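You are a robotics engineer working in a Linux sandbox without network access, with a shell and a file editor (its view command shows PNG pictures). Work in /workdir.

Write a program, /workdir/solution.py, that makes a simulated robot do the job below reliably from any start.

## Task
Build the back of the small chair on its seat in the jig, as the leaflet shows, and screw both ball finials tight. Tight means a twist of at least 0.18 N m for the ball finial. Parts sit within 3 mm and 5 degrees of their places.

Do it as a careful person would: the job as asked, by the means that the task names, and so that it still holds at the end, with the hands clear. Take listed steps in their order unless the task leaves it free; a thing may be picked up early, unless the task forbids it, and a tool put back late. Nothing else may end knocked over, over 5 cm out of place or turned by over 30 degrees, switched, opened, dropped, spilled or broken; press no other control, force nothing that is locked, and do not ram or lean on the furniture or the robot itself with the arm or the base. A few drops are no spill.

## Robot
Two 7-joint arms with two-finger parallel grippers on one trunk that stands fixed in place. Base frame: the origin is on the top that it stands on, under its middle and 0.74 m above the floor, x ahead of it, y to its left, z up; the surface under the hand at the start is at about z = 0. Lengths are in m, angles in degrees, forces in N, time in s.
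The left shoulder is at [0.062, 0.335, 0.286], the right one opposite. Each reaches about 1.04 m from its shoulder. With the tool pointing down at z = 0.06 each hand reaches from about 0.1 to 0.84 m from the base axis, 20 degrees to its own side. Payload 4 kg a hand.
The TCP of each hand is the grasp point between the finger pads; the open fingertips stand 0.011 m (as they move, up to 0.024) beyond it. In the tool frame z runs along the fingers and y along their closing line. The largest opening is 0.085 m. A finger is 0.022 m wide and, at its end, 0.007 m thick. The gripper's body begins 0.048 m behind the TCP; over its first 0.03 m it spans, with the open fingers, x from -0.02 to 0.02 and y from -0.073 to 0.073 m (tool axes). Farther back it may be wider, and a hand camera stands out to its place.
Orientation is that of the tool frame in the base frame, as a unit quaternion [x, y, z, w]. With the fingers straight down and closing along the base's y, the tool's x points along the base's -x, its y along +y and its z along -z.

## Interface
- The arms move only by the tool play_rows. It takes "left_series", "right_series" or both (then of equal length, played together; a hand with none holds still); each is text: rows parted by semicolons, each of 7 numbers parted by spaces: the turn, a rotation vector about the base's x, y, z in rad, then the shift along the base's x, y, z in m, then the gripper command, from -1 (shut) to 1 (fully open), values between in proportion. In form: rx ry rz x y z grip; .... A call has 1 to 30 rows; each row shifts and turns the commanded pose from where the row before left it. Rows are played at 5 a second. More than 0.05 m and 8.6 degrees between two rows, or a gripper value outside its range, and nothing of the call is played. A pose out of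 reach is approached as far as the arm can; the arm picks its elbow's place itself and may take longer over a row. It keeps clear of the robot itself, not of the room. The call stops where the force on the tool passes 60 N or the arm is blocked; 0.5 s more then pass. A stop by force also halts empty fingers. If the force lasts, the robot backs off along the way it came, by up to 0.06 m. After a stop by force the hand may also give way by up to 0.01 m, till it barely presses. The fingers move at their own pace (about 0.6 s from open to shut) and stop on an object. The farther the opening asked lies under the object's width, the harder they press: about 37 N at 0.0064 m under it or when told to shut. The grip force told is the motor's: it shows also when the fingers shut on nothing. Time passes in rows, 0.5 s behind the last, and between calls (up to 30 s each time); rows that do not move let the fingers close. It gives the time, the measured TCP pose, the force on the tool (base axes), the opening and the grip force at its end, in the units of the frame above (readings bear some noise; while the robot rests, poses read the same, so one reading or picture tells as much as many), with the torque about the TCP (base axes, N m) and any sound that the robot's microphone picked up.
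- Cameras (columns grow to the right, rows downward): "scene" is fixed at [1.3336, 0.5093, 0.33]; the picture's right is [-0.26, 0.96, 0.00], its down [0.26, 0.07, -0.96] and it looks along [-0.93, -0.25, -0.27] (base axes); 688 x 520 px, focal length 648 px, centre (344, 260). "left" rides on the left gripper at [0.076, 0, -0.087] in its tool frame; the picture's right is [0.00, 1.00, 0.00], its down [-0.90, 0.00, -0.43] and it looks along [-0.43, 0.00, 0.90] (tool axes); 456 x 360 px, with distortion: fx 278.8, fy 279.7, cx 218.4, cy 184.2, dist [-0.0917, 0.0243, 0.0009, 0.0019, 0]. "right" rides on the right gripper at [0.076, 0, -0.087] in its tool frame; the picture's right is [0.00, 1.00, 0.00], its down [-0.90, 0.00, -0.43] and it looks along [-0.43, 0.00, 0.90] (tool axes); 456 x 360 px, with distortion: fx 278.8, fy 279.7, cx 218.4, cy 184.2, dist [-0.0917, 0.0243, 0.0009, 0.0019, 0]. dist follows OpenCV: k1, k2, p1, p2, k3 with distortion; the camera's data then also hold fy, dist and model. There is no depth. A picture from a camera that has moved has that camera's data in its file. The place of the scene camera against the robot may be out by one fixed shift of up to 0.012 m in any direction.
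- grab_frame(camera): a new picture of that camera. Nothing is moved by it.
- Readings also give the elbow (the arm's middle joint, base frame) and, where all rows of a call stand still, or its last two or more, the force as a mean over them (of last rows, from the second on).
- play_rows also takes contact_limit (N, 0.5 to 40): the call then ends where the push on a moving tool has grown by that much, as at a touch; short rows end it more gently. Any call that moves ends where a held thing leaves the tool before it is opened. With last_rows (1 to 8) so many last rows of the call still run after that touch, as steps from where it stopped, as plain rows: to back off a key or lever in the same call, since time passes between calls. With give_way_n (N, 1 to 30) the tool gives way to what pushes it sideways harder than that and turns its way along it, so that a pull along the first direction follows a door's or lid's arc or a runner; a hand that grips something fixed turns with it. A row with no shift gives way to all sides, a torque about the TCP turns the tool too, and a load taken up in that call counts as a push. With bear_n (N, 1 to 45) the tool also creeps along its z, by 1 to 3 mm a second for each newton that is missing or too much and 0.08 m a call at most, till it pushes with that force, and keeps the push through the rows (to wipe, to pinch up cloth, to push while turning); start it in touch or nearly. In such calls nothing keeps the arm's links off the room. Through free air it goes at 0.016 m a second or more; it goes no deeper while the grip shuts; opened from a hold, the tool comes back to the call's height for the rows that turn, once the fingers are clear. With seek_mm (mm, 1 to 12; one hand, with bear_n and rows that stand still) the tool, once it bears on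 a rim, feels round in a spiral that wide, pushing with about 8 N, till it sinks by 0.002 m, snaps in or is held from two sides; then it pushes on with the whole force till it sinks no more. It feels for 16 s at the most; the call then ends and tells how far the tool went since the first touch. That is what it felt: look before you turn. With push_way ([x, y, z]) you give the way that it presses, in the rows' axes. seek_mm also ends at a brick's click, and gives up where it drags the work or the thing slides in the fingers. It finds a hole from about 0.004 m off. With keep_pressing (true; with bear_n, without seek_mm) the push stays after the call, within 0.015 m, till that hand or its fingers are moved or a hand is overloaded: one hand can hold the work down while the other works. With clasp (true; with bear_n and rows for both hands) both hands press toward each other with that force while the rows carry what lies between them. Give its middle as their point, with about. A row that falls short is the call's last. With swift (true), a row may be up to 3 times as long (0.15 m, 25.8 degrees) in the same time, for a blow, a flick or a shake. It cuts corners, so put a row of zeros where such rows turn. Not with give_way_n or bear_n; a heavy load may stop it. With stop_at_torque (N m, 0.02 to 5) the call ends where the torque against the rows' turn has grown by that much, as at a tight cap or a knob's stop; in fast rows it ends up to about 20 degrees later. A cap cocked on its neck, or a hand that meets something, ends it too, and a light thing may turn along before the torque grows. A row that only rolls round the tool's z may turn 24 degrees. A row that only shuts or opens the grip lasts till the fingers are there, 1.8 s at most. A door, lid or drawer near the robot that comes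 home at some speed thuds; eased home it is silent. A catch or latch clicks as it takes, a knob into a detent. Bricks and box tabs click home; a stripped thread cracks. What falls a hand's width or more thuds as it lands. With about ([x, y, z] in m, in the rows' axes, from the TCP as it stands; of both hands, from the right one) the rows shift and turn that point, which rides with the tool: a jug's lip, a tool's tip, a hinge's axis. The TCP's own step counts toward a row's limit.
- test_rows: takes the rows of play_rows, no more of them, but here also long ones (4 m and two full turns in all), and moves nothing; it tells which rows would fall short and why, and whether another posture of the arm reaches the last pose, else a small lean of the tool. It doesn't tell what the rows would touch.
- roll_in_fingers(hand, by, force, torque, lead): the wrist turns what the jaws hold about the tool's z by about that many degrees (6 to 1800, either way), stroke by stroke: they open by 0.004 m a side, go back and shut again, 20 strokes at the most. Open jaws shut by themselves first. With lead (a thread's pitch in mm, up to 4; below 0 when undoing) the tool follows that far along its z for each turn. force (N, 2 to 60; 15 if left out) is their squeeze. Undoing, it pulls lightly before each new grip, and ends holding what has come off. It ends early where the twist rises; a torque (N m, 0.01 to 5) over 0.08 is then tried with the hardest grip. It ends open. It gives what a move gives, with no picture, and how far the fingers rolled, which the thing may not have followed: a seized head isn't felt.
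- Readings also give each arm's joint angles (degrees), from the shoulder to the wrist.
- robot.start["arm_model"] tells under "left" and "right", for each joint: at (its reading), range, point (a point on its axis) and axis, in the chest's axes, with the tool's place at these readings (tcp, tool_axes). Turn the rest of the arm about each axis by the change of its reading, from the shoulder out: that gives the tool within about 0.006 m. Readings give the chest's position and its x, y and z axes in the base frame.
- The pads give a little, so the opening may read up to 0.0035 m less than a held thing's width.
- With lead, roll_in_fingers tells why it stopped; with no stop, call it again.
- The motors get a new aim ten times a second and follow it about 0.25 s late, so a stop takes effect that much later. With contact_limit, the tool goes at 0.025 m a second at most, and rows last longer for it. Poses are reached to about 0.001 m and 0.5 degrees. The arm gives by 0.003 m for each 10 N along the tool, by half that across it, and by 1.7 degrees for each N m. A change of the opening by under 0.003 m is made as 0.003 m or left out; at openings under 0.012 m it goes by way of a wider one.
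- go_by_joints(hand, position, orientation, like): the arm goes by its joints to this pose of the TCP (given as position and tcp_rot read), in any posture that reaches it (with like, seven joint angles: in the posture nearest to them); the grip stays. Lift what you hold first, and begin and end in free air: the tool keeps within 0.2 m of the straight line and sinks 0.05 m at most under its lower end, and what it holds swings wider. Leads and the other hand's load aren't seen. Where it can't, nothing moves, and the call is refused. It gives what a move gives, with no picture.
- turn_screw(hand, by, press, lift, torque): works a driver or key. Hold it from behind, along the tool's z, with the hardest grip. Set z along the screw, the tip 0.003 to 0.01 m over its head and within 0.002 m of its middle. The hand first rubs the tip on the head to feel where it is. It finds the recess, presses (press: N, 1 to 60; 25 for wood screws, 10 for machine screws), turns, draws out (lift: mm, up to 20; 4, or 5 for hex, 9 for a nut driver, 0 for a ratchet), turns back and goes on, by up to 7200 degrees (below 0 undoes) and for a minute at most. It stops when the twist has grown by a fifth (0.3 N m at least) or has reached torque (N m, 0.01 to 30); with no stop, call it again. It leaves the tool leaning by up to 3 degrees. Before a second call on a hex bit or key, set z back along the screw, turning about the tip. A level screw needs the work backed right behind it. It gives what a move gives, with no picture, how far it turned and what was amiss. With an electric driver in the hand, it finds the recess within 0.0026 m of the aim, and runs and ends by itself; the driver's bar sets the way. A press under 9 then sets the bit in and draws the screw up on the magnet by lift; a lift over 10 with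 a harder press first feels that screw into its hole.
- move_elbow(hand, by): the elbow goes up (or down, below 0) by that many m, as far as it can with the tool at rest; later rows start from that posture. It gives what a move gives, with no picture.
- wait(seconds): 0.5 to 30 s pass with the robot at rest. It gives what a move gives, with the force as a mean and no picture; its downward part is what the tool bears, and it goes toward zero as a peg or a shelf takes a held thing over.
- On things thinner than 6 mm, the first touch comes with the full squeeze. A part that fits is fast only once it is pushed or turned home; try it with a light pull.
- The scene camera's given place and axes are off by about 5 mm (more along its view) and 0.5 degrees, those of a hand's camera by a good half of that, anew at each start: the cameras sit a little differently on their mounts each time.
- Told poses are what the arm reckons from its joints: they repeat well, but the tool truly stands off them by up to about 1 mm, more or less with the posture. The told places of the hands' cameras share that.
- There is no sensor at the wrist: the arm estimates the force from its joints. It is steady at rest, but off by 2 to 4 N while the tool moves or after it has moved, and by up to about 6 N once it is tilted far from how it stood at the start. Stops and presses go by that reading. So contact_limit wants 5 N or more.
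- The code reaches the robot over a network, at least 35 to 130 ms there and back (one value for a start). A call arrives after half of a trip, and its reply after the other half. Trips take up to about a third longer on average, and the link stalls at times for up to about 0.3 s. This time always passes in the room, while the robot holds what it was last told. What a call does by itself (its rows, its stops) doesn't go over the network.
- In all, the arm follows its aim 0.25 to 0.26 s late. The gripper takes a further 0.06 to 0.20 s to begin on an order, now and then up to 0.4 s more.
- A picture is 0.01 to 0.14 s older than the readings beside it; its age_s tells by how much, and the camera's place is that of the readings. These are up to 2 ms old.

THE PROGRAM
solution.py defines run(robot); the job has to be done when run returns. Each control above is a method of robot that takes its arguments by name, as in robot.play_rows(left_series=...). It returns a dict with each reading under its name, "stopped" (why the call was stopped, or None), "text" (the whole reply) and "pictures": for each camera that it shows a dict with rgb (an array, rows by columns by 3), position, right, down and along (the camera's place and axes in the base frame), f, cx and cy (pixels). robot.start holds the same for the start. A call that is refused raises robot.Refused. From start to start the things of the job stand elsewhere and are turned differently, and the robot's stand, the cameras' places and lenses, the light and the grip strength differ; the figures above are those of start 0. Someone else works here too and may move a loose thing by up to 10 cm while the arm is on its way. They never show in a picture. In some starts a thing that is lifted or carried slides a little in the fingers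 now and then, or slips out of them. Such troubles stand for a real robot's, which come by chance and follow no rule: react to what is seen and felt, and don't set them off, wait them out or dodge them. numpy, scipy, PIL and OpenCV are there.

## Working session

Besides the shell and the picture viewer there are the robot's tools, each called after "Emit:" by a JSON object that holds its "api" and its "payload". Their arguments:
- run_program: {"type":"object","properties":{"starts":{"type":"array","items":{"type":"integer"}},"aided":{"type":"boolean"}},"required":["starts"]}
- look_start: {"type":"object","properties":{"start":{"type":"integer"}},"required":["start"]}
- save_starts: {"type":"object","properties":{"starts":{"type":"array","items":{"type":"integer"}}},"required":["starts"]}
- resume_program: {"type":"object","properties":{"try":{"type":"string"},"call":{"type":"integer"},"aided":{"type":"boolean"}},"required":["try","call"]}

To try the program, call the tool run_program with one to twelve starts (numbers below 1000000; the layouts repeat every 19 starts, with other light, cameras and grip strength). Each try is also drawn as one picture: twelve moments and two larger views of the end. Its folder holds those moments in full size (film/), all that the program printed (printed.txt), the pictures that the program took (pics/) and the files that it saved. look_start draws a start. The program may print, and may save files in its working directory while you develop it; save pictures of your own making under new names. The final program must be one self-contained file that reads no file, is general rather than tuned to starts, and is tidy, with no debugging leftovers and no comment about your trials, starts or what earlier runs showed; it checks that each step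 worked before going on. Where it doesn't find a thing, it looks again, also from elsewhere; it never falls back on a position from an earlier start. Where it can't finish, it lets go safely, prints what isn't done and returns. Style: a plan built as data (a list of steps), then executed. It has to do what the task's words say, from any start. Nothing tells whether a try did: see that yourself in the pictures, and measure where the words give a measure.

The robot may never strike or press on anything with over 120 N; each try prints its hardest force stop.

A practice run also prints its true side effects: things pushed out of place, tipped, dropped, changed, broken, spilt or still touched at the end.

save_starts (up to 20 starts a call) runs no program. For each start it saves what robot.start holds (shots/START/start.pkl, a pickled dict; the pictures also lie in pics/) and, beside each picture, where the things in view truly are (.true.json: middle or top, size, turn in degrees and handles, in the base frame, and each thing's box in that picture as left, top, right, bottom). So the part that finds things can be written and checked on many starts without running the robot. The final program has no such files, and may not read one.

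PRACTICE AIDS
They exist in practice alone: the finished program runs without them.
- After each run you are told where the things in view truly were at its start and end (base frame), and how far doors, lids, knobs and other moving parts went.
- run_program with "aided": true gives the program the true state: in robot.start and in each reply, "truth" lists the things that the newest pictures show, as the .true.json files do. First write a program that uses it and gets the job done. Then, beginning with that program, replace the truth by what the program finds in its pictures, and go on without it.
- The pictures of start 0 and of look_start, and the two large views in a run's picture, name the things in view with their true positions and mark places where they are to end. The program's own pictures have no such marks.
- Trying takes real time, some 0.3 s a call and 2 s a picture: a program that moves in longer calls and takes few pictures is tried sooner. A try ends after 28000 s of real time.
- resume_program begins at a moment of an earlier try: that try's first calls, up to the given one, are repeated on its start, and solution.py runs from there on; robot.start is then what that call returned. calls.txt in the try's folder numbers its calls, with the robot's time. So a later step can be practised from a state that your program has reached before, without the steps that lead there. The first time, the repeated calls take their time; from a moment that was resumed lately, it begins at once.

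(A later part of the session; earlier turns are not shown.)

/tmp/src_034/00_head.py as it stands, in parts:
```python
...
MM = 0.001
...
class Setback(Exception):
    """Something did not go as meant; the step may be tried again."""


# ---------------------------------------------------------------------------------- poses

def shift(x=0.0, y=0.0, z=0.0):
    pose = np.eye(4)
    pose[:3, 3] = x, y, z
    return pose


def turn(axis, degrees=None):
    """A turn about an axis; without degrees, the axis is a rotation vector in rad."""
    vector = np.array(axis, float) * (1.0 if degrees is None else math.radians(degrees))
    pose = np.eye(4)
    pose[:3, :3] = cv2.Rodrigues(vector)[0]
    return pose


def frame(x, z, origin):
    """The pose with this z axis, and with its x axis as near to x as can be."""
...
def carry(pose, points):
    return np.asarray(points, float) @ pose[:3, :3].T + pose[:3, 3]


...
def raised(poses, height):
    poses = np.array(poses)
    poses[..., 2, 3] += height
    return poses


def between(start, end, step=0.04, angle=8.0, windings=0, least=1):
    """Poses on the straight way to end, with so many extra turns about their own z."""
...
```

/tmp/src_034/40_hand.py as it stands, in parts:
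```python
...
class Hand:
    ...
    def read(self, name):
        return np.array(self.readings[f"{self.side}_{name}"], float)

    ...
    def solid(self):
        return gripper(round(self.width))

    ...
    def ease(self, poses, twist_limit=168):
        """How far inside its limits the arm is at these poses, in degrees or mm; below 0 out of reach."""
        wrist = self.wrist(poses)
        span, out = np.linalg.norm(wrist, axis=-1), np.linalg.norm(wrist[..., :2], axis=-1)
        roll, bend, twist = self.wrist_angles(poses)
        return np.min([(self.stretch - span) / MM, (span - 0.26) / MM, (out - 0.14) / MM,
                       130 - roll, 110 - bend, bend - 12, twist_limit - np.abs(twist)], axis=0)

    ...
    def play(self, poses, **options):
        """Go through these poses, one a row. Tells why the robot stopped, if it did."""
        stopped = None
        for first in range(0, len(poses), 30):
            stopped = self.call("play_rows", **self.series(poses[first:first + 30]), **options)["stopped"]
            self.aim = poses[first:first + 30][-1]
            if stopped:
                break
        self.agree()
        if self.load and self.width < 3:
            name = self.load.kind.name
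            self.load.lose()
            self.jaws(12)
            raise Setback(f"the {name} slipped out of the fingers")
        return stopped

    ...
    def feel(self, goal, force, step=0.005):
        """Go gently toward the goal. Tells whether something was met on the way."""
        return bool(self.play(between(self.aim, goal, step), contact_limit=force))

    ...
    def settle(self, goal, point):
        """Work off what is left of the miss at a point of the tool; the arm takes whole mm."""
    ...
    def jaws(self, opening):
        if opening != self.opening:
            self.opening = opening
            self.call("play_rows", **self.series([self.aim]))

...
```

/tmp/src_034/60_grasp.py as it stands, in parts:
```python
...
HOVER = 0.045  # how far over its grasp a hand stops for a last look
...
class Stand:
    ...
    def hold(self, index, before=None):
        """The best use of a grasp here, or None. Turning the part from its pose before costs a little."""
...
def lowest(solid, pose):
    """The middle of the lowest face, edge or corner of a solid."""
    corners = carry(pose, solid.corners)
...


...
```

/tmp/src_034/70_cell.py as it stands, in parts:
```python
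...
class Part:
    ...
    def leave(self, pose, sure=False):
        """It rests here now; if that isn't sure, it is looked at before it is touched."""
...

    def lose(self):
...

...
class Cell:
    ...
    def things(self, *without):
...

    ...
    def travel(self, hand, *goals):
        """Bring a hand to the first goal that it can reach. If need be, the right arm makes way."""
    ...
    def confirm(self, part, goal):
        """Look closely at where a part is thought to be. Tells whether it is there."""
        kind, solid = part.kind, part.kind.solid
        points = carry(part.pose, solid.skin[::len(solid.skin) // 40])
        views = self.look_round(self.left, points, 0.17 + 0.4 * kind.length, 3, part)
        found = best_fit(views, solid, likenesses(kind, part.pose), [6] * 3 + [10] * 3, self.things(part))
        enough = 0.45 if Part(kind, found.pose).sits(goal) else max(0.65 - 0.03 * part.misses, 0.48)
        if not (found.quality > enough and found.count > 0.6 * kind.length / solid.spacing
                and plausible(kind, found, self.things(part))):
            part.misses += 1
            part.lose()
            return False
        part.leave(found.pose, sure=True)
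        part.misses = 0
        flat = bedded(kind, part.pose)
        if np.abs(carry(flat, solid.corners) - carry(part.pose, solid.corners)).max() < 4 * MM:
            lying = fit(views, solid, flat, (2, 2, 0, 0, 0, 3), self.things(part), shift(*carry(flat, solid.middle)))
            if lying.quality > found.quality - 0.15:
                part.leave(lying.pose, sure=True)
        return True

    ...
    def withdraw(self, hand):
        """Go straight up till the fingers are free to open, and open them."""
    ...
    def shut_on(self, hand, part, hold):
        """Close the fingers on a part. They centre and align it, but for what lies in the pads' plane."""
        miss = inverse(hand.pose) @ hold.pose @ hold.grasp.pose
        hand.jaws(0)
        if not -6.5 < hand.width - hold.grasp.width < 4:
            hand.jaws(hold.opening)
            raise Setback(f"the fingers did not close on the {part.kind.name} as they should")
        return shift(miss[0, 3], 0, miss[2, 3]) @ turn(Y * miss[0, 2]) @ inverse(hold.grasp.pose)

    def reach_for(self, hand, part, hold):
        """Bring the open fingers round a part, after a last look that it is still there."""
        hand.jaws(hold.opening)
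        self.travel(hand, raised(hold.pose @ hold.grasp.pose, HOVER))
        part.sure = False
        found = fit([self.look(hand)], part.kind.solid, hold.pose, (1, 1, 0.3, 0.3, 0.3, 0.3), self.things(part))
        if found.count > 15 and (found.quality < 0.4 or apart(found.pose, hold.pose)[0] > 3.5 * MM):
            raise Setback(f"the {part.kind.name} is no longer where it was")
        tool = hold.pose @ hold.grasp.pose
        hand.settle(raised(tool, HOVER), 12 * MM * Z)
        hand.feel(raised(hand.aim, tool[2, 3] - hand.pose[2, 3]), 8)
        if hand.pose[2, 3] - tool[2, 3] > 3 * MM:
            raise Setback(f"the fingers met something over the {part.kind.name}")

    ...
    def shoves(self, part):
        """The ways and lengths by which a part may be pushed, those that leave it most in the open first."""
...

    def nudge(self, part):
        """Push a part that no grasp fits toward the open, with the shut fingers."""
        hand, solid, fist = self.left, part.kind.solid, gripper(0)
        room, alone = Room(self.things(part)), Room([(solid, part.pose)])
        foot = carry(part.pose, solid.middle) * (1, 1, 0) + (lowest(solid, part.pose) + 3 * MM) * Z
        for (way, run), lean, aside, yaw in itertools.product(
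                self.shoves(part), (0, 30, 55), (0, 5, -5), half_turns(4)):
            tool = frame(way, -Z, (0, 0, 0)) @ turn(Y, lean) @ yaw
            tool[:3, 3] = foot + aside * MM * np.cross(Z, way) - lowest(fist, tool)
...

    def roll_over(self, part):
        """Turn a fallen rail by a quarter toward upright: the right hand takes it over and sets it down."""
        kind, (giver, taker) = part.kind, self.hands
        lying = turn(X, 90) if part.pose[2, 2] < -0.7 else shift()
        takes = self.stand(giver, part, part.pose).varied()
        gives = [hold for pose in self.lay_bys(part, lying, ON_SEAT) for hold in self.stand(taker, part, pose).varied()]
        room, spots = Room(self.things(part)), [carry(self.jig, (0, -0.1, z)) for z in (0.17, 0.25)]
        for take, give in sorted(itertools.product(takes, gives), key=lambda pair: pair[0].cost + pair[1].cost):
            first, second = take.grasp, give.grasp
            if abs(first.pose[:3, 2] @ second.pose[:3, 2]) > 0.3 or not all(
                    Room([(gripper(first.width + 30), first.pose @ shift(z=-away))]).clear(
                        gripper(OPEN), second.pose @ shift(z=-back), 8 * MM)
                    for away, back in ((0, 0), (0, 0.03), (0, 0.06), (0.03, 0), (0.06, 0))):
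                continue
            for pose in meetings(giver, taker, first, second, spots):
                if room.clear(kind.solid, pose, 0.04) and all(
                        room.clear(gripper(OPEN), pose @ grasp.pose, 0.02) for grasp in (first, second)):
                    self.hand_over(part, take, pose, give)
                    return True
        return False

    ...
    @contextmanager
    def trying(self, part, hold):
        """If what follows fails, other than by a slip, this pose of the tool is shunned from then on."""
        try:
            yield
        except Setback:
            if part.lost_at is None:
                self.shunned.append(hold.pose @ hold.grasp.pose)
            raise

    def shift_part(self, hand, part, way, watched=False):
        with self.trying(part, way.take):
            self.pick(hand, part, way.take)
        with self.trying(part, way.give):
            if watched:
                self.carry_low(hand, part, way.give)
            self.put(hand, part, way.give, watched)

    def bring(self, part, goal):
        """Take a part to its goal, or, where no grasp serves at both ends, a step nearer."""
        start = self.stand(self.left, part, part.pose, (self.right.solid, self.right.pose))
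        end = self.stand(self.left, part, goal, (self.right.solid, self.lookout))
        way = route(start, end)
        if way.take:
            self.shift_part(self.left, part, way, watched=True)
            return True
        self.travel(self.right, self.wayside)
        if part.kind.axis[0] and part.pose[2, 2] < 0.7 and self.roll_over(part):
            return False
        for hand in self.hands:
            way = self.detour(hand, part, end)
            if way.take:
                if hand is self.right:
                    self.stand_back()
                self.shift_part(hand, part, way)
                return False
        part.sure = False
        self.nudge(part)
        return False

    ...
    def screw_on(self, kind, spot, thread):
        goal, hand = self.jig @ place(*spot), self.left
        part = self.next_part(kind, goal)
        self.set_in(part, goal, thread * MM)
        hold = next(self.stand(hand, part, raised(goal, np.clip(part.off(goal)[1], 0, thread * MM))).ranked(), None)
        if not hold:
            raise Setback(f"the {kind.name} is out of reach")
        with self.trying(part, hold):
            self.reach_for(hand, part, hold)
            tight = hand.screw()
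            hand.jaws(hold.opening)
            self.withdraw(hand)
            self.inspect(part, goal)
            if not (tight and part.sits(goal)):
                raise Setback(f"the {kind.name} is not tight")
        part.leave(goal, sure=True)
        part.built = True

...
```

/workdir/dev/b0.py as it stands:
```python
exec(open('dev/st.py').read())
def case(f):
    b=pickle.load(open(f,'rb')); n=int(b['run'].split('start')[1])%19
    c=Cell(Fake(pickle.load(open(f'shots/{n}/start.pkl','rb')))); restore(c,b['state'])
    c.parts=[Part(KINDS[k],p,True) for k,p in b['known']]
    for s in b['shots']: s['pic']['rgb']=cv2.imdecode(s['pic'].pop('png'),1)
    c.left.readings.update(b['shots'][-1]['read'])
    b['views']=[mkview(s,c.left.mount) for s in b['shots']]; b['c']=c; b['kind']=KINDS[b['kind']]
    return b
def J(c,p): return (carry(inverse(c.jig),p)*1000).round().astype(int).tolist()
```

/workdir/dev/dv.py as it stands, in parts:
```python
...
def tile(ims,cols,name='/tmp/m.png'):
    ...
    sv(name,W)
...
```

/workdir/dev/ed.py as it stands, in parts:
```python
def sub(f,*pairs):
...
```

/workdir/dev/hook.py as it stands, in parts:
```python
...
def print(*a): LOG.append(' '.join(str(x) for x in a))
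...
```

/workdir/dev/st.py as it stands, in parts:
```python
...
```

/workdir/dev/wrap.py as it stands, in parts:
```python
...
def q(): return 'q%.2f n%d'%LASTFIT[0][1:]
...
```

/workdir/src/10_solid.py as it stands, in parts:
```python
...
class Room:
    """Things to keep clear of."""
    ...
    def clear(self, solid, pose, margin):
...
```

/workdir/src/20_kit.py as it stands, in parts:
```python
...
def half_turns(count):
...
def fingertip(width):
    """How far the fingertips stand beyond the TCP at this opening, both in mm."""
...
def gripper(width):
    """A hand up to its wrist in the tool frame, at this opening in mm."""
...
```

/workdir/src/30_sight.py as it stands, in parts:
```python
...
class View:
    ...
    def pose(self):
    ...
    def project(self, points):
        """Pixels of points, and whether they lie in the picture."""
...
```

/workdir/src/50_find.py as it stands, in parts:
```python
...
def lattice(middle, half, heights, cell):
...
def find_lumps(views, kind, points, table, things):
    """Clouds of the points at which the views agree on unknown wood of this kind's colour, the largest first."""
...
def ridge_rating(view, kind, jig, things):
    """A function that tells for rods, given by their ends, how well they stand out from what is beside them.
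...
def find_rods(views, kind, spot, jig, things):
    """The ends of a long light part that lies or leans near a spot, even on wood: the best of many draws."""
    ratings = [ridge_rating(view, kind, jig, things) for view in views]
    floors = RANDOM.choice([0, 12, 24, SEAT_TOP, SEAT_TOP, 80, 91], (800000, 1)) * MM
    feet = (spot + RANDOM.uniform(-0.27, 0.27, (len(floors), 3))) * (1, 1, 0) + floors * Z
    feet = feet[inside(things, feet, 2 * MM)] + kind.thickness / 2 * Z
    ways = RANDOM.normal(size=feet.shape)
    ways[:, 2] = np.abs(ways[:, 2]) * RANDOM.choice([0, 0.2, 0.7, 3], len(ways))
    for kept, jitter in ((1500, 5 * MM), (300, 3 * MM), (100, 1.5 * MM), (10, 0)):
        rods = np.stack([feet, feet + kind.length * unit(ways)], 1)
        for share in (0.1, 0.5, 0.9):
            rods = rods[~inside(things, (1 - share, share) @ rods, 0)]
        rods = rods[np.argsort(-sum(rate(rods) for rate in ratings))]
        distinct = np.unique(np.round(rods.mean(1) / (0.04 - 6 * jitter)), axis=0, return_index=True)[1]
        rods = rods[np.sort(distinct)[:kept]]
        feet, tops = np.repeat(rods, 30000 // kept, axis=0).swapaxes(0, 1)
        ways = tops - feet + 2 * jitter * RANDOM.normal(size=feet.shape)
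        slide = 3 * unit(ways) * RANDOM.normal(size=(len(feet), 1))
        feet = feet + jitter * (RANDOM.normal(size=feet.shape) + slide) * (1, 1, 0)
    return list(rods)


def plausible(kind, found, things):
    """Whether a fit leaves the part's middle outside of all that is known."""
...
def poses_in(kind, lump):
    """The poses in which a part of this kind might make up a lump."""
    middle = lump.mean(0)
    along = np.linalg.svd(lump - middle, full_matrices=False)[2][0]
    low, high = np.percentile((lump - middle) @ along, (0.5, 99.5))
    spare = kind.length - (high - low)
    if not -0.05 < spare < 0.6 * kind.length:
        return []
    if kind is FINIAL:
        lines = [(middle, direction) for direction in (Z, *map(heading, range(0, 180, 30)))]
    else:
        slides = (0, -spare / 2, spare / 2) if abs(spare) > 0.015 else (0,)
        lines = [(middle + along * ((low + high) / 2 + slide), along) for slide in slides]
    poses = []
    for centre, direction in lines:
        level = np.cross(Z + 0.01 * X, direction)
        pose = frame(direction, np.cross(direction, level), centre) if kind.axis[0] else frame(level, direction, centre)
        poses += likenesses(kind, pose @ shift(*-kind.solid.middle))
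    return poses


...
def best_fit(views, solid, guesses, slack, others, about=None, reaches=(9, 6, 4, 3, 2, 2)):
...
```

```bash
cd /workdir; f(){ grep -a -A$3 -B$4 "$2" runs/035_start$1/log.txt | grep -av 'go_by_j\|lower (' | sed 's/  */ /g' | cut -c1-250; echo; }; f 114 '\[1082\]' 5 6; f 115 'did not close' 22 5; f 116 '\[769\]' 4 8; f 115 'DROP splat' 8 0
```

```text
 [1035 1802s] confirm finial True q0.86 n248 err[0.1 0.8 0.3] tilt90/88
FOUND finial [-257 188 13] up [0.98 0.21 0.03]
 [1043 1815s] picked finial tilt 15 cost 4.8 open 49 width 25.9
 [1068 1857s] confirm finial True q0.89 n259 err[-0.8 1.2 -0.3] tilt81/81
 [1079 1871s] picked finial tilt 36 cost 1.7 open 49 width 26.2
 [1082] STOP stopped in row 15 (left hand): the held thing left the tool; the commanded pose is now the measured one
 [1083 1880s] follow failed 36 goal [0.26 0.11 0.33] [ 0.71 0. -0.71] miss [61.8 0.3 -7.5] 16.8 q [-28. 68. -27. 56. -7. 76. 120.] [ 14. -8. -44. 118. 28. 54. 94.] min ease 27 heard: thud, thud, thud, thud
second finial: the finial slipped out of the fingers
 [1103 1916s] search finial []

 [621 1093s] inspect q0.84 n261 off [0.6 0.4 0.1] err[ 0.3 -0.1 -0.1] tilt0/0
done: third spindle
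 [631 1108s] shut widths [0.0, 34.0] expected 12 miss [-0.4 0.3 0.2]
fourth spindle: the fingers did not close on the spindle as they should
 [647 1127s] confirm spindle False q0.39 n388 err[-12.3 -1.9 -0.5] tilt11/0
 [660 1140s] search spindle [('0.87', 498), ('0.86', 493), ('0.55', 514)]
 [674 1163s] confirm spindle True q0.83 n387 err[ 0. 0.1 -0.3] tilt11/11
FOUND spindle [-371 18 84] up [ 0.16 -0.1 0.98]
 [684 1175s] picked spindle tilt 11 cost 0.2 open 34 width 11.9
 [690] STOP stopped in row 7 (left hand): the held thing left the tool; the commanded pose is now the measured one
 [691 1184s] follow failed 9 goal [0.3 0.14 0.26] [-0. -0. -1.] miss [-23.1 22.2 3.7] 0.3 q [ 44. -1. 9. 135. 0. 46. 115.] [ 44. -2. 7. 116. 0. 66. 113.] min ease 38 : [[1.0, 0.0, 0.0], [0.0, 1.0, 0.0], [0.0, 0.0, 1.0]]
fourth spindle: the spindle slipped out of the fingers
 [711 1215s] search spindle [('0.73', 103), ('0.77', 89), ('0.69', 100)]
 [724 1236s] confirm spindle False q0.62 n187 err[78.4 29.7 -6.6] tilt29/90
 [733 1245s] confirm spindle True q0.72 n185 err[ 97.4 35. -15.6] tilt29/93
FOUND spindle [-11 88 48] up [ 1. -0.03 -0.06]
fourth spindle: there is no way to grasp the spindle
 [746 1283s] confirm spindle False q0.45 n416 err[ 97.4 35. -15.6] tilt29/93
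 [764 1314s] search spindle [('0.59', 265), ('0.59', 249), ('0.77', 101)]
 [784 1368s] confirm spindle False q0.39 n215 err[-23.6 -11. -89.8] tilt0/84
 [795 1380s] confirm spindle True q0.71 n127 err[90.6 41.4 -6.9] tilt29/91

 [716 1203s] confirm splat True q0.80 n403 err[-1.2 0.5 0. ] tilt90/90
 [725 1214s] picked splat tilt 60 cost 6.3 open 62 width 40.0
DROP splat lane row 1 at [ 73 -34 90] -> [([-1, -43, 41], 90)]
 [731 1226s] follow failed 84 goal [0.38 0.19 0.28] [-0.36 0.35 -0.86] miss [ 32.8 -130.5 -169.3] 122.5 q [ 63. 58. -12. 97. 61. 80. 20.] [ 63. 53. -12. 98. 59. 81. 19.] min ease 5 : [[1.0, 0.0, 0.0], [0.0, 1.0, 0.0], [0.0, 0.0, 1.0]]
splat: the splat slipped out of the fingers
 [750 1260s] search splat [('0.82', 561), ('0.82', 561)]
 [760 1272s] confirm splat True q0.80 n419 err[-0.5 0.5 1.9] tilt90/90
FOUND splat [ -1 -42 43] up [-1. 0.02 -0.01]
 [769] STOP stopped in row 1 (left hand): the force on the tool passed its limit at 60 N (the readings are from after the stop); the commanded pose is now the measured one
 [770 1286s] shut widths [18.5, 70.0] expected 48 miss [ 0.2 -0.3 5.1]
splat: the fingers did not close on the splat as they should
 [783 1298s] confirm splat False q0.24 n216 err[-10.5 11.5 1.9] tilt90/90
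 [798 1318s] search splat [('0.86', 518), ('0.86', 521)]

DROP splat lane row 3 at [-149 -26 85] -> [([-258, -95, 16], 89)]
 [812 1427s] follow failed 14 goal [0.45 0.12 0.21] [-0. -0. -1.] miss [-105.3 -105.2 -4.8] 0.1 q [58. 24. -0. 98. -0. 58. 77.] [48. 22. 1. 99. -0. 60. 87.] min ease 48 : [[1.0, 0.0, 0.0], [0.0, 1.0, 0.0], [0.0, 0.0, 1.0]]
splat: the splat slipped out of the fingers
 [829 1448s] search splat [('0.86', 507)]
 [840 1462s] confirm splat True q0.73 n430 err[ 0.4 -0.9 1. ] tilt89/89
FOUND splat [-259 -96 17] up [-1. -0.07 0.02]
splat: there is no way to grasp the splat
 [851 1476s] confirm splat True q0.73 n419 err[ 0. -0.8 0.6] tilt89/89
splat: there is no way to grasp the splat
```

```bash
cd /workdir; export OMP_NUM_THREADS=1; cat > /tmp/a.py <<'E'
exec(open('dev/b0.py').read())
ims=[]
for f in sys.argv[1:]:
    b=case('bench/%s.pkl'%f); c=b['c']; kind=b['kind']
    A=sum(np.eye(3)-np.outer(v.pose[:3,2],v.pose[:3,2]) for v in b['views']); spot=np.linalg.solve(A,sum((np.eye(3)-np.outer(v.pose[:3,2],v.pose[:3,2]))@v.pose[:3,3] for v in b['views']))
    pts=lattice(spot,0.3,np.arange(0.004,0.16,0.004),4*MM)
    L=find_lumps(b['views'],kind,pts,c.table,c.things()); print(f,J(c,spot),[(J(c,np.array(t['centre'])),t['tilt'],t['yaw']) for t in b['loose']])
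    for l in L[:3]+find_rods(b['views'],kind,spot,c.jig,c.things()):
        P=poses_in(kind,l); F=best_fit(b['views'],kind.solid,P,[10]*6,c.things()); print(len(l),J(c,l[0]),J(c,l[-1]),J(c,l.mean(0)),len(P),'q%.2f n%d'%F[1:],P and J(c,carry(F.pose,kind.solid.middle)))
    for v in b['views']:
        im=v.rgb.copy(); q=v.project(np.array(b['loose'][0]['centre']))[0]; cv2.circle(im,tuple(q.astype(int).tolist()),14,(0,255,0),1); ims.append(cv2.resize(im,None,fx=0.8,fy=0.8))
tile(ims,4)
E
python3 /tmp/a.py 035_start115_0711 035_start115_0764 031_start66_0270
```

```text
035_start115_0711 [-86, 124, 141] [([-104, 132, 64], 29, -173.0)]
61 [-103, 158, 8] [-91, 152, 24] [-97, 157, 17] 0 q0.00 n0 []
2 [-98, 166, 8] [-115, 96, 132] [-106, 131, 70] 2 q0.81 n482 [-105, 131, 63]
2 [-88, 170, 8] [-138, 82, 110] [-113, 126, 59] 2 q0.57 n330 [-112, 124, 57]
2 [-122, 102, 45] [21, 99, 56] [-50, 100, 51] 2 q0.76 n94 [-47, 97, 57]
2 [-72, 101, 45] [70, 98, 62] [-1, 99, 54] 2 q0.70 n95 [3, 97, 58]
2 [-102, 103, 45] [41, 99, 56] [-31, 101, 51] 2 q0.50 n109 [-27, 98, 56]
2 [-93, 163, 8] [-139, 81, 116] [-116, 122, 62] 2 q0.62 n328 [-111, 125, 58]
2 [-87, 170, 8] [-153, 70, 86] [-120, 120, 47] 2 q0.54 n339 [-122, 116, 44]
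2 [-298, -41, 20] [-319, -40, 162] [-308, -40, 91] 2 q0.62 n137 [-323, -46, 84]
2 [-302, -43, 32] [-423, -106, 76] [-362, -74, 54] 2 q0.58 n45 [-369, -79, 50]
2 [111, 90, 45] [-30, 104, 60] [40, 97, 53] 2 q0.71 n91 [41, 97, 57]
035_start115_0764 [-27, 91, 121] [([-104, 132, 64], 29, -173.0)]
1221 [121, -79, 152] [90, -178, 156] [89, -145, 138] 6 q0.52 n340 [88, -139, 138]
896 [-125, -127, 152] [-100, -175, 116] [-124, -162, 133] 6 q0.39 n310 [-126, -165, 135]
44 [-103, 156, 4] [-89, 159, 16] [-97, 158, 15] 0 q0.00 n0 []
2 [-64, 89, 45] [78, 76, 41] [7, 83, 43] 2 q0.57 n131 [3, 81, 42]
2 [-103, 145, 8] [-116, 97, 142] [-109, 121, 75] 2 q0.64 n519 [-107, 122, 80]
2 [-116, 89, 45] [27, 83, 43] [-45, 86, 44] 2 q0.68 n96 [-46, 89, 49]
2 [-114, 87, 45] [29, 85, 46] [-43, 86, 46] 2 q0.75 n102 [-39, 91, 50]
2 [116, 88, 45] [-27, 83, 44] [44, 86, 45] 2 q0.65 n101 [41, 87, 47]
2 [-60, 88, 45] [82, 77, 39] [11, 83, 42] 2 q0.57 n137 [11, 81, 43]
2 [28, 72, 32] [-89, 134, 86] [-30, 103, 59] 2 q0.48 n308 [-32, 103, 60]
2 [28, 72, 32] [-88, 135, 88] [-30, 104, 60] 2 q0.47 n324 [-31, 103, 59]
2 [0, 112, 45] [142, 123, 31] [71, 118, 38] 2 q0.87 n75 [71, 113, 20]
2 [-233, -55, 32] [-245, -87, 171] [-239, -71, 102] 2 q0.56 n49 [-236, -73, 91]
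031_start66_0270 [175, -142, 78] [([103, 121, 80], 21, 30.0)]
12 [102, 118, 92] [107, 101, 112] [105, 112, 100] 0 q0.00 n0 []
2 [314, -13, 32] [443, -73, 50] [379, -43, 41] 2 q0.46 n439 [383, -43, 41]
2 [315, -16, 32] [445, -73, 49] [380, -44, 41] 2 q0.42 n412 [383, -43, 41]
2 [314, -15, 32] [445, -70, 48] [380, -43, 40] 2 q0.43 n322 [383, -43, 40]
2 [314, -16, 32] [443, -74, 52] [379, -45, 42] 2 q0.47 n448 [383, -43, 42]
2 [318, 0, 8] [451, -53, 19] [384, -26, 14] 2 q0.78 n19 [381, -29, 15]
2 [345, -11, 8] [475, -66, 30] [410, -39, 19] 2 q0.83 n18 [407, -38, 21]
2 [358, -36, 45] [488, -96, 48] [423, -66, 47] 2 q0.50 n386 [425, -62, 46]
2 [380, -19, 8] [508, -81, 23] [444, -50, 16] 2 q1.00 n5 [443, -49, 15]
2 [372, -16, 8] [501, -77, 22] [437, -46, 15] 2 q0.99 n3 [437, -48, 15]
2 [147, 117, 45] [9, 89, 71] [78, 103, 58] 2 q0.66 n127 [73, 97, 62]
```

View /tmp/m.png

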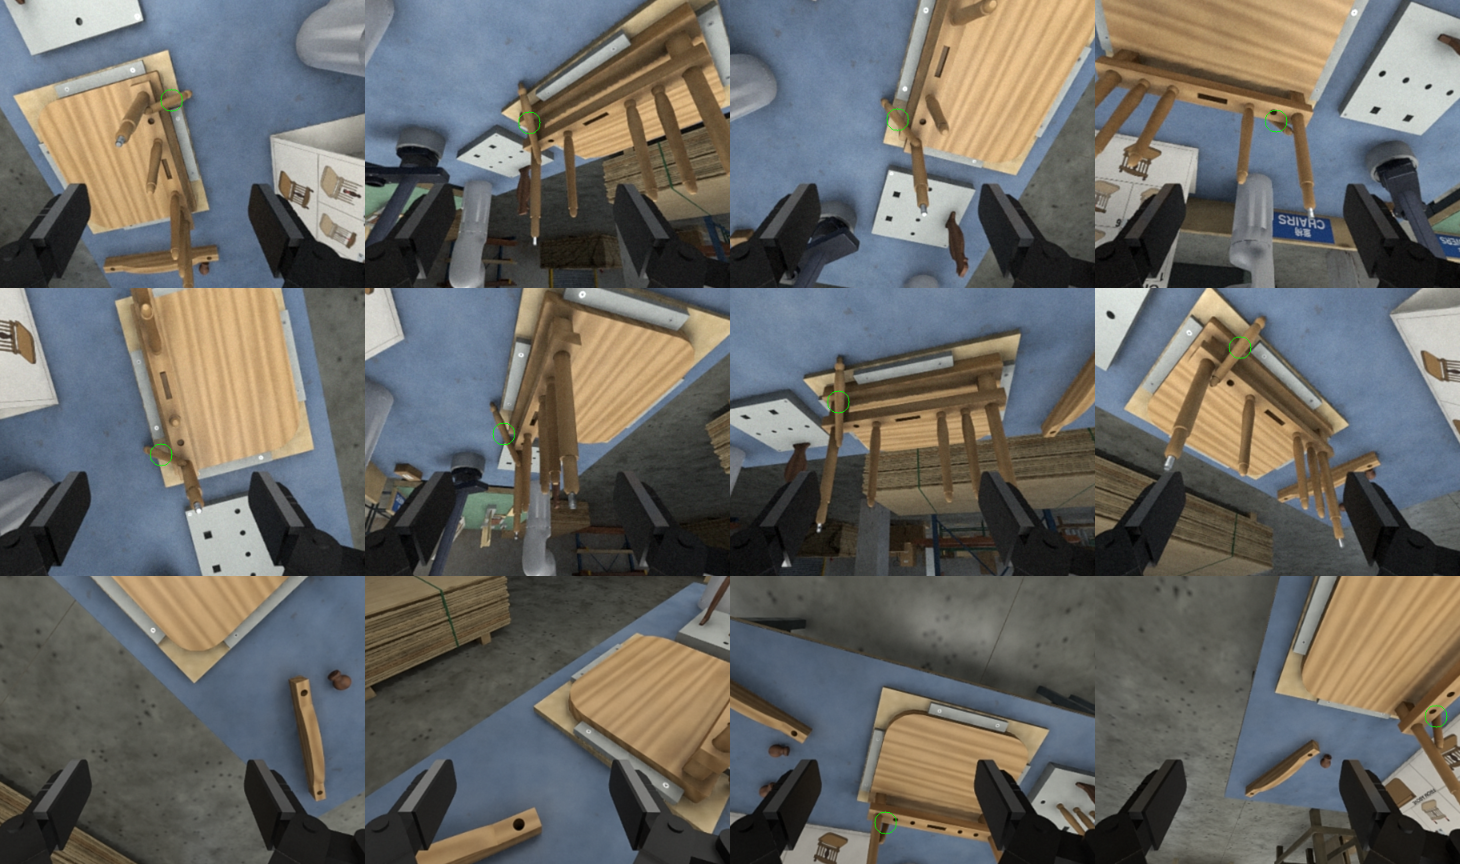

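```bash
cd /workdir; export OMP_NUM_THREADS=1; cat > /tmp/a.py <<'E'
exec(open('dev/b0.py').read())
for f in sys.argv[1:]:
    b=case('bench/%s.pkl'%f); c=b['c']; kind=b['kind']; C=np.array(b['loose'][0]['centre'])
    A=sum(np.eye(3)-np.outer(v.pose[:3,2],v.pose[:3,2]) for v in b['views']); spot=np.linalg.solve(A,sum((np.eye(3)-np.outer(v.pose[:3,2],v.pose[:3,2]))@v.pose[:3,3] for v in b['views']))
    rat=[ridge_rating(v,kind,c.jig,c.things()) for v in b['views']]
    print(f,'true',[r(carry(c.jig,np.array([[[-96,165,1],[-112,99,127]]])*MM)).round(2) for r in rat])
    for rep in range(4):
        R=find_rods(b['views'],kind,spot,c.jig,c.things()); s=sum(r(np.array(R)) for r in rat); d=[np.linalg.norm(r.mean(0)-C)*1000 for r in R]; i=np.argmin(d)
        F=best_fit(b['views'],kind.solid,poses_in(kind,R[i]),[10]*6,c.things())
        print(s,np.round(d),'q%.2f n%d'%F[1:],J(c,carry(F.pose,kind.solid.middle)),plausible(kind,F,c.things()))
E
python3 /tmp/a.py 035_start115_0711 035_start115_0764
```

```text
035_start115_0711 true [array([0.32]), array([0.5]), array([0.42]), array([0.05])]
[1.42 1.19 1.15 1.09 1.07 0.97 0.92 0.88 0.82 0.79] [  6.  11.  64. 109.  81.  15.  26. 268. 330. 149.] q0.81 n482 [-105, 131, 63] True
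[1.48 1.29 1.29 1.22 1.01 0.82 0.7  0.7  0.65 0.65] [  5.  79.  93.  66.  15. 143. 215. 283. 332. 336.] q0.82 n484 [-104, 131, 63] True
[1.32 1.26 1.22 0.94 0.91 0.86 0.72 0.65 0.58 0.56] [ 80.  78.  82.  27.  27. 219. 147. 219. 219. 217.] q0.56 n452 [-107, 123, 80] True
[1.17 1.16 1.16 1.12 0.96 0.79 0.74 0.71 0.67 0.66] [ 66. 109.  12.  77.  17.  18. 142.  40. 219.  40.] q0.56 n336 [-113, 123, 56] False
035_start115_0764 true [array([0.28]), array([0.38]), array([0.51]), array([0.41])]
[1.68 1.24 1.19 1.05 1.03 1.   0.99 0.99 0.98 0.81] [  4.  15.  14.  87.  16. 106. 154. 141.  78. 190.] q0.85 n579 [-104, 131, 63] True
[1.06 1.02 1.02 1.01 0.99 0.8  0.77 0.76 0.75 0.74] [ 79. 157.  76. 140. 100.  76. 191. 108. 219. 135.] q0.85 n51 [-126, 95, 123] False
[1.71 1.05 1.04 1.03 1.01 0.96 0.94 0.81 0.77 0.77] [  6.  79.  76. 124. 153.  17. 126. 133.  75.  50.] q0.85 n580 [-104, 131, 63] True
[1.11 1.06 1.05 1.03 1.   0.82 0.79 0.78 0.74 0.71] [125. 126.  78.  87. 155. 168. 190. 135.  51.  77.] q0.70 n93 [-81, 87, 47] True
```

```bash
cd /workdir; export OMP_NUM_THREADS=1; cat > /tmp/e.py <<'E'
exec(open('dev/ed.py').read())
sub('src/50_find.py',
("((1500, 5 * MM), (300, 3 * MM), (100, 1.5 * MM), (10, 0))","((6000, 5 * MM), (2000, 4 * MM), (500, 2.5 * MM), (100, 1.5 * MM), (10, 0))"),
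("30000 // kept","120000 // kept"),
("if not -0.05 < spare","if not -0.11 < spare"))
sub('src/00_head.py',
('''the step may be tried again."""
''','''the step may be tried again."""


class Slip(Setback):
    """A part has left the fingers."""
'''))
sub('src/40_hand.py',('raise Setback(f"the {name} slipped','raise Slip(f"the {name} slipped'))
sub('src/70_cell.py',
("""        hand.jaws(0)
        if not -6.5 < hand.width - hold.grasp.width < 4:
            hand.jaws(hold.opening)
            raise Setback(f"the fingers did not close on the {part.kind.name} as they should")
""","""        hand.jaws(max(hold.grasp.width - 10, 0))  # no farther: the fingertips come forward as they close
        if not -6.5 < hand.width - hold.grasp.width < 4:
            hand.jaws(hold.opening)
            if not part.hand:
                part.lose()
            raise Setback(f"the fingers did not close on the {part.kind.name} as they should")
        hand.opening = 0
"""),
(("    def nudge(self","    def roll_over"),'''    def strokes(self, part):
        """Strokes of the shut left fingers that move a part: pushes from behind it, then drags from its top.

        Each is given by whether it is a drag, the poses at its ends, and how far it shifts the part.
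        """
        hand, solid, fist = self.left, part.kind.solid, gripper(0)
        room, alone = Room(self.things(part)), Room([(solid, part.pose)])
        foot = carry(part.pose, solid.middle) * (1, 1, 0) + (lowest(solid, part.pose) + 3 * MM) * Z
        for drag, (way, run), lean, aside, yaw in itertools.product(
                (False, True), self.shoves(part), (0, 30, 55), (0, 5 * MM, -5 * MM), half_turns(4)):
            tool = frame(way, -Z, (0, 0, 0)) @ turn(Y, lean) @ yaw
            tool[:3, 3] = foot + aside * (4 * way if drag else np.cross(Z, way)) - lowest(fist, tool)
            if hand.ease(tool) < 0 or alone.clear(fist, tool, 0):
                continue
            track = (shift(*(Z if drag else -way) * back) @ tool for back in itertools.count(0, 0.004))
            touch = next(pose for pose in track if alone.clear(fist, pose, 3 * MM))
            end = shift(*way * run) @ touch
            for start in [touch, *itertools.islice(track, 0 if drag else 20)]:
                if all(each.clear(fist, raised(start, height), MM)
                       for height in np.arange(0, 0.25, 0.02) for each in (room, alone)):
                    path = between(start, end, 0.01)
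                    if hand.ease(np.array([raised(start, HOVER), *path])).min() > 0 and all(
                            room.clear(fist, pose, MM) for pose in path):
                        yield drag, start, end, way * run
                    break

    def nudge(self, part):
        """Move a part that no grasp fits toward the open."""
        hand, stroke = self.left, next(self.strokes(part), None)
        if not stroke:
            part.lose()
            raise Setback(f"there is no way to grasp the {part.kind.name}")
        drag, start, end, moved = stroke
        part.sure = False
        hand.jaws(0)
        self.travel(hand, raised(start, HOVER))
        hand.settle(raised(start, HOVER), fingertip(0) * MM * Z)
        if hand.feel(raised(hand.aim, -HOVER - 0.012 * drag), 8) == drag:
            hand.feel(shift(*(end - start)[:3, 3]) @ hand.aim, 15)
            part.leave(shift(*moved) @ part.pose)
            if not drag:
                hand.feel(shift(*(start - hand.aim)[:3, 3] * (1, 1, 0)) @ hand.aim, 12)
        self.withdraw(hand)

'''),
("""        part.sure = False
        self.nudge(part)""","""        self.nudge(part)"""),
(("    def trying(","    def shift_part"),'''    def trying(self, hold):
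        """If what follows fails, other than by a slip, this pose of the tool is shunned from then on."""
        try:
            yield
        except Setback as setback:
            if not isinstance(setback, Slip):
                self.shunned.append(hold.pose @ hold.grasp.pose)
            raise

'''),
("self.trying(part, way.take)","self.trying(way.take)"),("self.trying(part, way.give)","self.trying(way.give)"),("self.trying(part, hold)","self.trying(hold)"),
("max(0.65 - 0.03 * part.misses, 0.48)","max(0.6 - 0.03 * part.misses, 0.48)"))
E
python3 /tmp/e.py; time python3 /tmp/a.py 035_start115_0711 035_start115_0764
```

```text
035_start115_0711 true [array([0.32]), array([0.5]), array([0.42]), array([0.05])]
[1.45 1.36 1.32 1.25 1.04 0.89 0.83 0.81 0.8  0.79] [  6.  81.  82.  65.  25. 331.  24.  81. 144. 338.] q0.81 n483 [-104, 131, 63] True
[1.49 1.4  1.31 1.21 1.07 0.9  0.89 0.89 0.86 0.82] [  5.  81.  82.  66.  15.  15.  13. 329. 219. 143.] q0.81 n483 [-105, 131, 63] True
[1.41 1.33 1.29 1.18 1.08 0.88 0.87 0.76 0.76 0.74] [ 81.  92.  65.  13.  17. 143. 218.  16. 217. 130.] q0.56 n336 [-113, 123, 56] False
[1.37 1.31 1.24 1.17 1.04 0.99 0.9  0.89 0.83 0.77] [ 81. 108.  67.  15.  17. 290. 163. 332.  17. 339.] q0.55 n342 [-115, 121, 54] False
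035_start115_0764 true [array([0.28]), array([0.38]), array([0.51]), array([0.41])]
[1.73 1.26 1.25 1.13 1.05 1.05 1.03 1.02 0.98 0.94] [  6.  14.  15. 125. 126.  78.  78. 160. 178.  15.] q0.86 n580 [-104, 131, 63] True
[1.68 1.16 1.13 1.08 1.06 1.06 1.02 0.99 0.83 0.82] [  7.  23. 123. 126.  78. 119.  77. 154. 126.  51.] q0.86 n580 [-104, 131, 63] True
[1.49 1.44 1.24 1.15 1.07 1.04 1.03 1.02 0.99 0.98] [ 13.  12.  15.  15.  78.  78. 154. 139. 107. 178.] q0.56 n470 [-110, 129, 62] True
[1.73 1.33 1.22 1.21 1.1  1.06 1.04 1.03 1.01 0.95] [  5.  14.  16.  27. 124.  79. 125.  77. 163. 178.] q0.86 n579 [-104, 131, 63] True
real	1m10.800s
user	1m5.553s
sys	0m3.421s
```

```bash
cd /workdir; wc -l src/*.py; ls dev; cat dev/mk.sh; cat src/00_head.py src/10_solid.py
```

```text
  114 src/00_head.py
  113 src/10_solid.py
  131 src/20_kit.py
  193 src/30_sight.py
  284 src/40_hand.py
  173 src/50_find.py
  142 src/60_grasp.py
  630 src/70_cell.py
   45 src/80_plan.py
 1825 total
all.py
arm0.py
b0.py
b1.py
b2.py
bench.py
c1.py
cb.py
cq.py
dv.py
e1.py
e10.py
e11.py
e12.py
e2.py
e20.py
e21.py
e22.py
e3.py
e4.py
e5.py
e6.py
e7.py
e8.py
e9.py
ed.py
geo.py
hook.py
inj.py
kin0.py
lanes.py
lg.py
lib0.py
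lib1.py
mk.sh
mont.py
nom.py
pm.py
res.py
st.py
sv.py
t3.py
t4.py
trouble.py
wi.py
wrap.py
#!/bin/sh
cd /workdir; cat src/*.py dev/hook.py dev/wrap.py "$@" > solution.py; python3 -m py_compile solution.py && echo built
"""Build the back of the small chair on its seat and screw both ball finials tight.

The left hand does the work. The right hand watches what it holds from the side, and helps to
turn over a rail that has fallen. Only the shapes of the kit are known beforehand: every place is
found by fitting their outlines to the pictures. Lengths are in m, angles in degrees, poses are
4 x 4 matrices in the base frame.
"""
import itertools
import math
from collections import namedtuple
from contextlib import contextmanager, suppress
from functools import lru_cache

import cv2
import numpy as np
from scipy import ndimage
from scipy.spatial import ConvexHull
from scipy.spatial.transform import Rotation

MM = 0.001
X, Y, Z = np.eye(3)
RANDOM = np.random.default_rng(0)


class Setback(Exception):
    """Something did not go as meant; the step may be tried again."""


class Slip(Setback):
    """A part has left the fingers."""


# ---------------------------------------------------------------------------------- poses

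def shift(x=0.0, y=0.0, z=0.0):
    pose = np.eye(4)
    pose[:3, 3] = x, y, z
    return pose


def turn(axis, degrees=None):
    """A turn about an axis; without degrees, the axis is a rotation vector in rad."""
    vector = np.array(axis, float) * (1.0 if degrees is None else math.radians(degrees))
    pose = np.eye(4)
    pose[:3, :3] = cv2.Rodrigues(vector)[0]
    return pose


def frame(x, z, origin):
    """The pose with this z axis, and with its x axis as near to x as can be."""
    z = unit(z)
    y = unit(np.cross(z, x))
    pose = shift(*origin)
    pose[:3, :3] = np.column_stack([np.cross(y, z), y, z])
    return pose


def unit(vectors):
    vectors = np.asarray(vectors, float)
    return vectors / (np.linalg.norm(vectors, axis=-1, keepdims=True) + 1e-12)


def inverse(pose):
    back = np.eye(4)
    back[:3, :3] = pose[:3, :3].T
    back[:3, 3] = -pose[:3, :3].T @ pose[:3, 3]
    return back


def carry(pose, points):
    return np.asarray(points, float) @ pose[:3, :3].T + pose[:3, 3]


def turn_between(start, end):
    """The rotation vector (base axes, rad) that leads from one pose to another."""
    return Rotation.from_matrix(end[:3, :3] @ start[:3, :3].T).as_rotvec()


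def apart(first, second):
    """Distance and angle between two poses."""
    return (np.linalg.norm(first[:3, 3] - second[:3, 3]),
            math.degrees(np.linalg.norm(turn_between(first, second))))


def heading(degrees):
    return np.array([math.cos(math.radians(degrees)), math.sin(math.radians(degrees)), 0.0])


def azimuth(vector):
    return math.degrees(math.atan2(vector[1], vector[0]))


def raised(poses, height):
    poses = np.array(poses)
    poses[..., 2, 3] += height
    return poses


def between(start, end, step=0.04, angle=8.0, windings=0, least=1):
    """Poses on the straight way to end, with so many extra turns about their own z."""
    swing = unit(np.cross(start[:3, 2], end[:3, 2])) * math.acos(np.clip(start[:3, 2] @ end[:3, 2], -1, 1))
    left = inverse(turn(swing) @ start) @ end
    roll = math.atan2(left[1, 0], left[0, 0]) + windings * math.tau
    way = end[:3, 3] - start[:3, 3]
    count = max(least, math.ceil(np.linalg.norm(way) / step),
                math.ceil(math.degrees(math.hypot(roll, np.linalg.norm(swing))) / angle))
    poses = []
    for share in np.arange(1, count + 1) / count:
        pose = turn(swing * share) @ start @ turn(roll * share * Z)
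        pose[:3, 3] = start[:3, 3] + share * way
        poses.append(pose)
    return poses


# --------------------------------------------------------------------------------- shapes

class Solid:
    """A union of convex pieces, each given by its corners in mm, with the rims of its holes.

    Of a creased one, the edges between a lit and a shaded face are looked for, too.
    """

    def __init__(self, pieces, holes=(), spacing=5.0, creased=False):
        self.pieces = [np.asarray(piece, float) * MM for piece in pieces]
        self.spacing = spacing * MM
        planes, edges = [], []
        for corners in self.pieces:
            hull = ConvexHull(corners)
            planes.append(np.unique(hull.equations.round(6), axis=0))
            for face, (triangle, beside) in enumerate(zip(hull.simplices, hull.neighbors)):
                for corner, other in enumerate(beside):
                    normals = hull.equations[[face, other], :3]
                    if other > face and normals[0] @ normals[1] < 0.9999:
                        edges.append((*corners[np.delete(triangle, corner)], *normals))
        self.planes = np.vstack(planes)
        self.first_plane = np.cumsum([0] + [len(group) for group in planes[:-1]])
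        self.corners = np.vstack(self.pieces)
        self.low, self.high = self.corners.min(0), self.corners.max(0)
        self.middle = (self.low + self.high) / 2
        self.edges = self._sample(edges)
        self.rims = self._sample([(rim[i - 1] * MM, rim[i] * MM, facing, facing)
                                  for rim, facing in holes for i in range(len(rim))])
        points, _, first, second = self.edges.swapaxes(0, 1)
        buried = self.within(points + MM * first, 0.1 * MM) | self.within(points + MM * second, 0.1 * MM)
        self.creases = self.edges[creased & ~buried & ((first * second).sum(1) < 0.5)]
        points = np.vstack([self.corners, points])
        cells = np.round(points / (0.7 * self.spacing))
        self.skin = points[np.unique(cells, axis=0, return_index=True)[1]]

    def _sample(self, edges):
        """Rows of (point, direction, the normals of the two faces) along the edges."""
        rows = []
        for start, end, *normals in edges:
            count = max(1, round(np.linalg.norm(end - start) / self.spacing))
            rows += [(start + (end - start) * (i + 0.5) / count, unit(end - start), *normals)
                     for i in range(count)]
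        return np.array(rows, float).reshape(-1, 4, 3)

    def within(self, points, margin):
        """Which of these points lie within margin of the solid."""
        near = ((points > self.low - margin) & (points < self.high + margin)).all(1)
        heights = points[near] @ self.planes[:, :3].T + self.planes[:, 3]
        near[near] = (np.maximum.reduceat(heights, self.first_plane, axis=1) < margin).any(1)
        return near

    def depth(self, eye, rays):
        """How many of its own lengths each ray from the eye runs before it meets the solid."""
        depths = np.full(len(rays), np.inf)
        with np.errstate(divide="ignore", invalid="ignore"):
            slabs = np.sort([(self.low - eye) / rays, (self.high - eye) / rays], axis=0)
            near = slabs[0].max(1) <= slabs[1].min(1)
            slope = rays[near] @ self.planes[:, :3].T
            reach = -(self.planes[:, :3] @ eye + self.planes[:, 3]) / slope
        enter = np.maximum.reduceat(np.where(slope < 0, reach, -np.inf), self.first_plane, axis=1)
        leave = np.minimum.reduceat(np.where(slope >= 0, reach, np.inf), self.first_plane, axis=1)
        depths[near] = np.where((enter < leave) & (enter > 0), enter, np.inf).min(1)
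        return depths


def inside(things, points, margin):
    """Which points lie within margin of any of these things, each a solid with its pose."""
    return np.any([solid.within(carry(inverse(pose), points), margin) for solid, pose in things], axis=0)


class Room:
    """Things to keep clear of."""

    def __init__(self, things):
        self.things = [(solid, inverse(pose), carry(pose, solid.skin)) for solid, pose in things]
        self.lows = np.array([carry(pose, solid.corners).min(0) for solid, pose in things])
        self.highs = np.array([carry(pose, solid.corners).max(0) for solid, pose in things])

    def clear(self, solid, pose, margin):
        corners = carry(pose, solid.corners)
        close = (self.lows < corners.max(0) + margin) & (self.highs > corners.min(0) - margin)
        back = inverse(pose)
        return not any(other.within(carry(into_other @ pose, solid.skin), margin).any()
                       or solid.within(carry(back, skin), margin).any()
                       for other, into_other, skin in itertools.compress(self.things, close.all(1)))


def box(xs, ys, zs):
    return list(itertools.product(xs, ys, zs))


def ring(radius, z, x=0.0, sides=20):
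    angles = (np.arange(sides) + 0.5) * math.tau / sides
    radius *= 2 / (1 + math.cos(math.pi / sides))
    return np.column_stack([x + radius * np.cos(angles), radius * np.sin(angles), np.full(sides, z)])


def turned(*profile, sides=20):
    """A convex piece that is round about z, from (height, radius) pairs."""
    return np.vstack([ring(radius, z, sides=sides) for z, radius in profile])


def board(thickness, *profile):
    """A convex piece of a flat board in the x-z plane, from (height, half width) pairs."""
    return [corner for z, half in profile
            for corner in box((-half, half), (-thickness / 2, thickness / 2), (z,))]


def slot(x, y, length, width, z):
    return np.array([(x + i * length / 2, y + j * width / 2, z)
                     for i, j in ((-1, -1), (1, -1), (1, 1), (-1, 1))])
```

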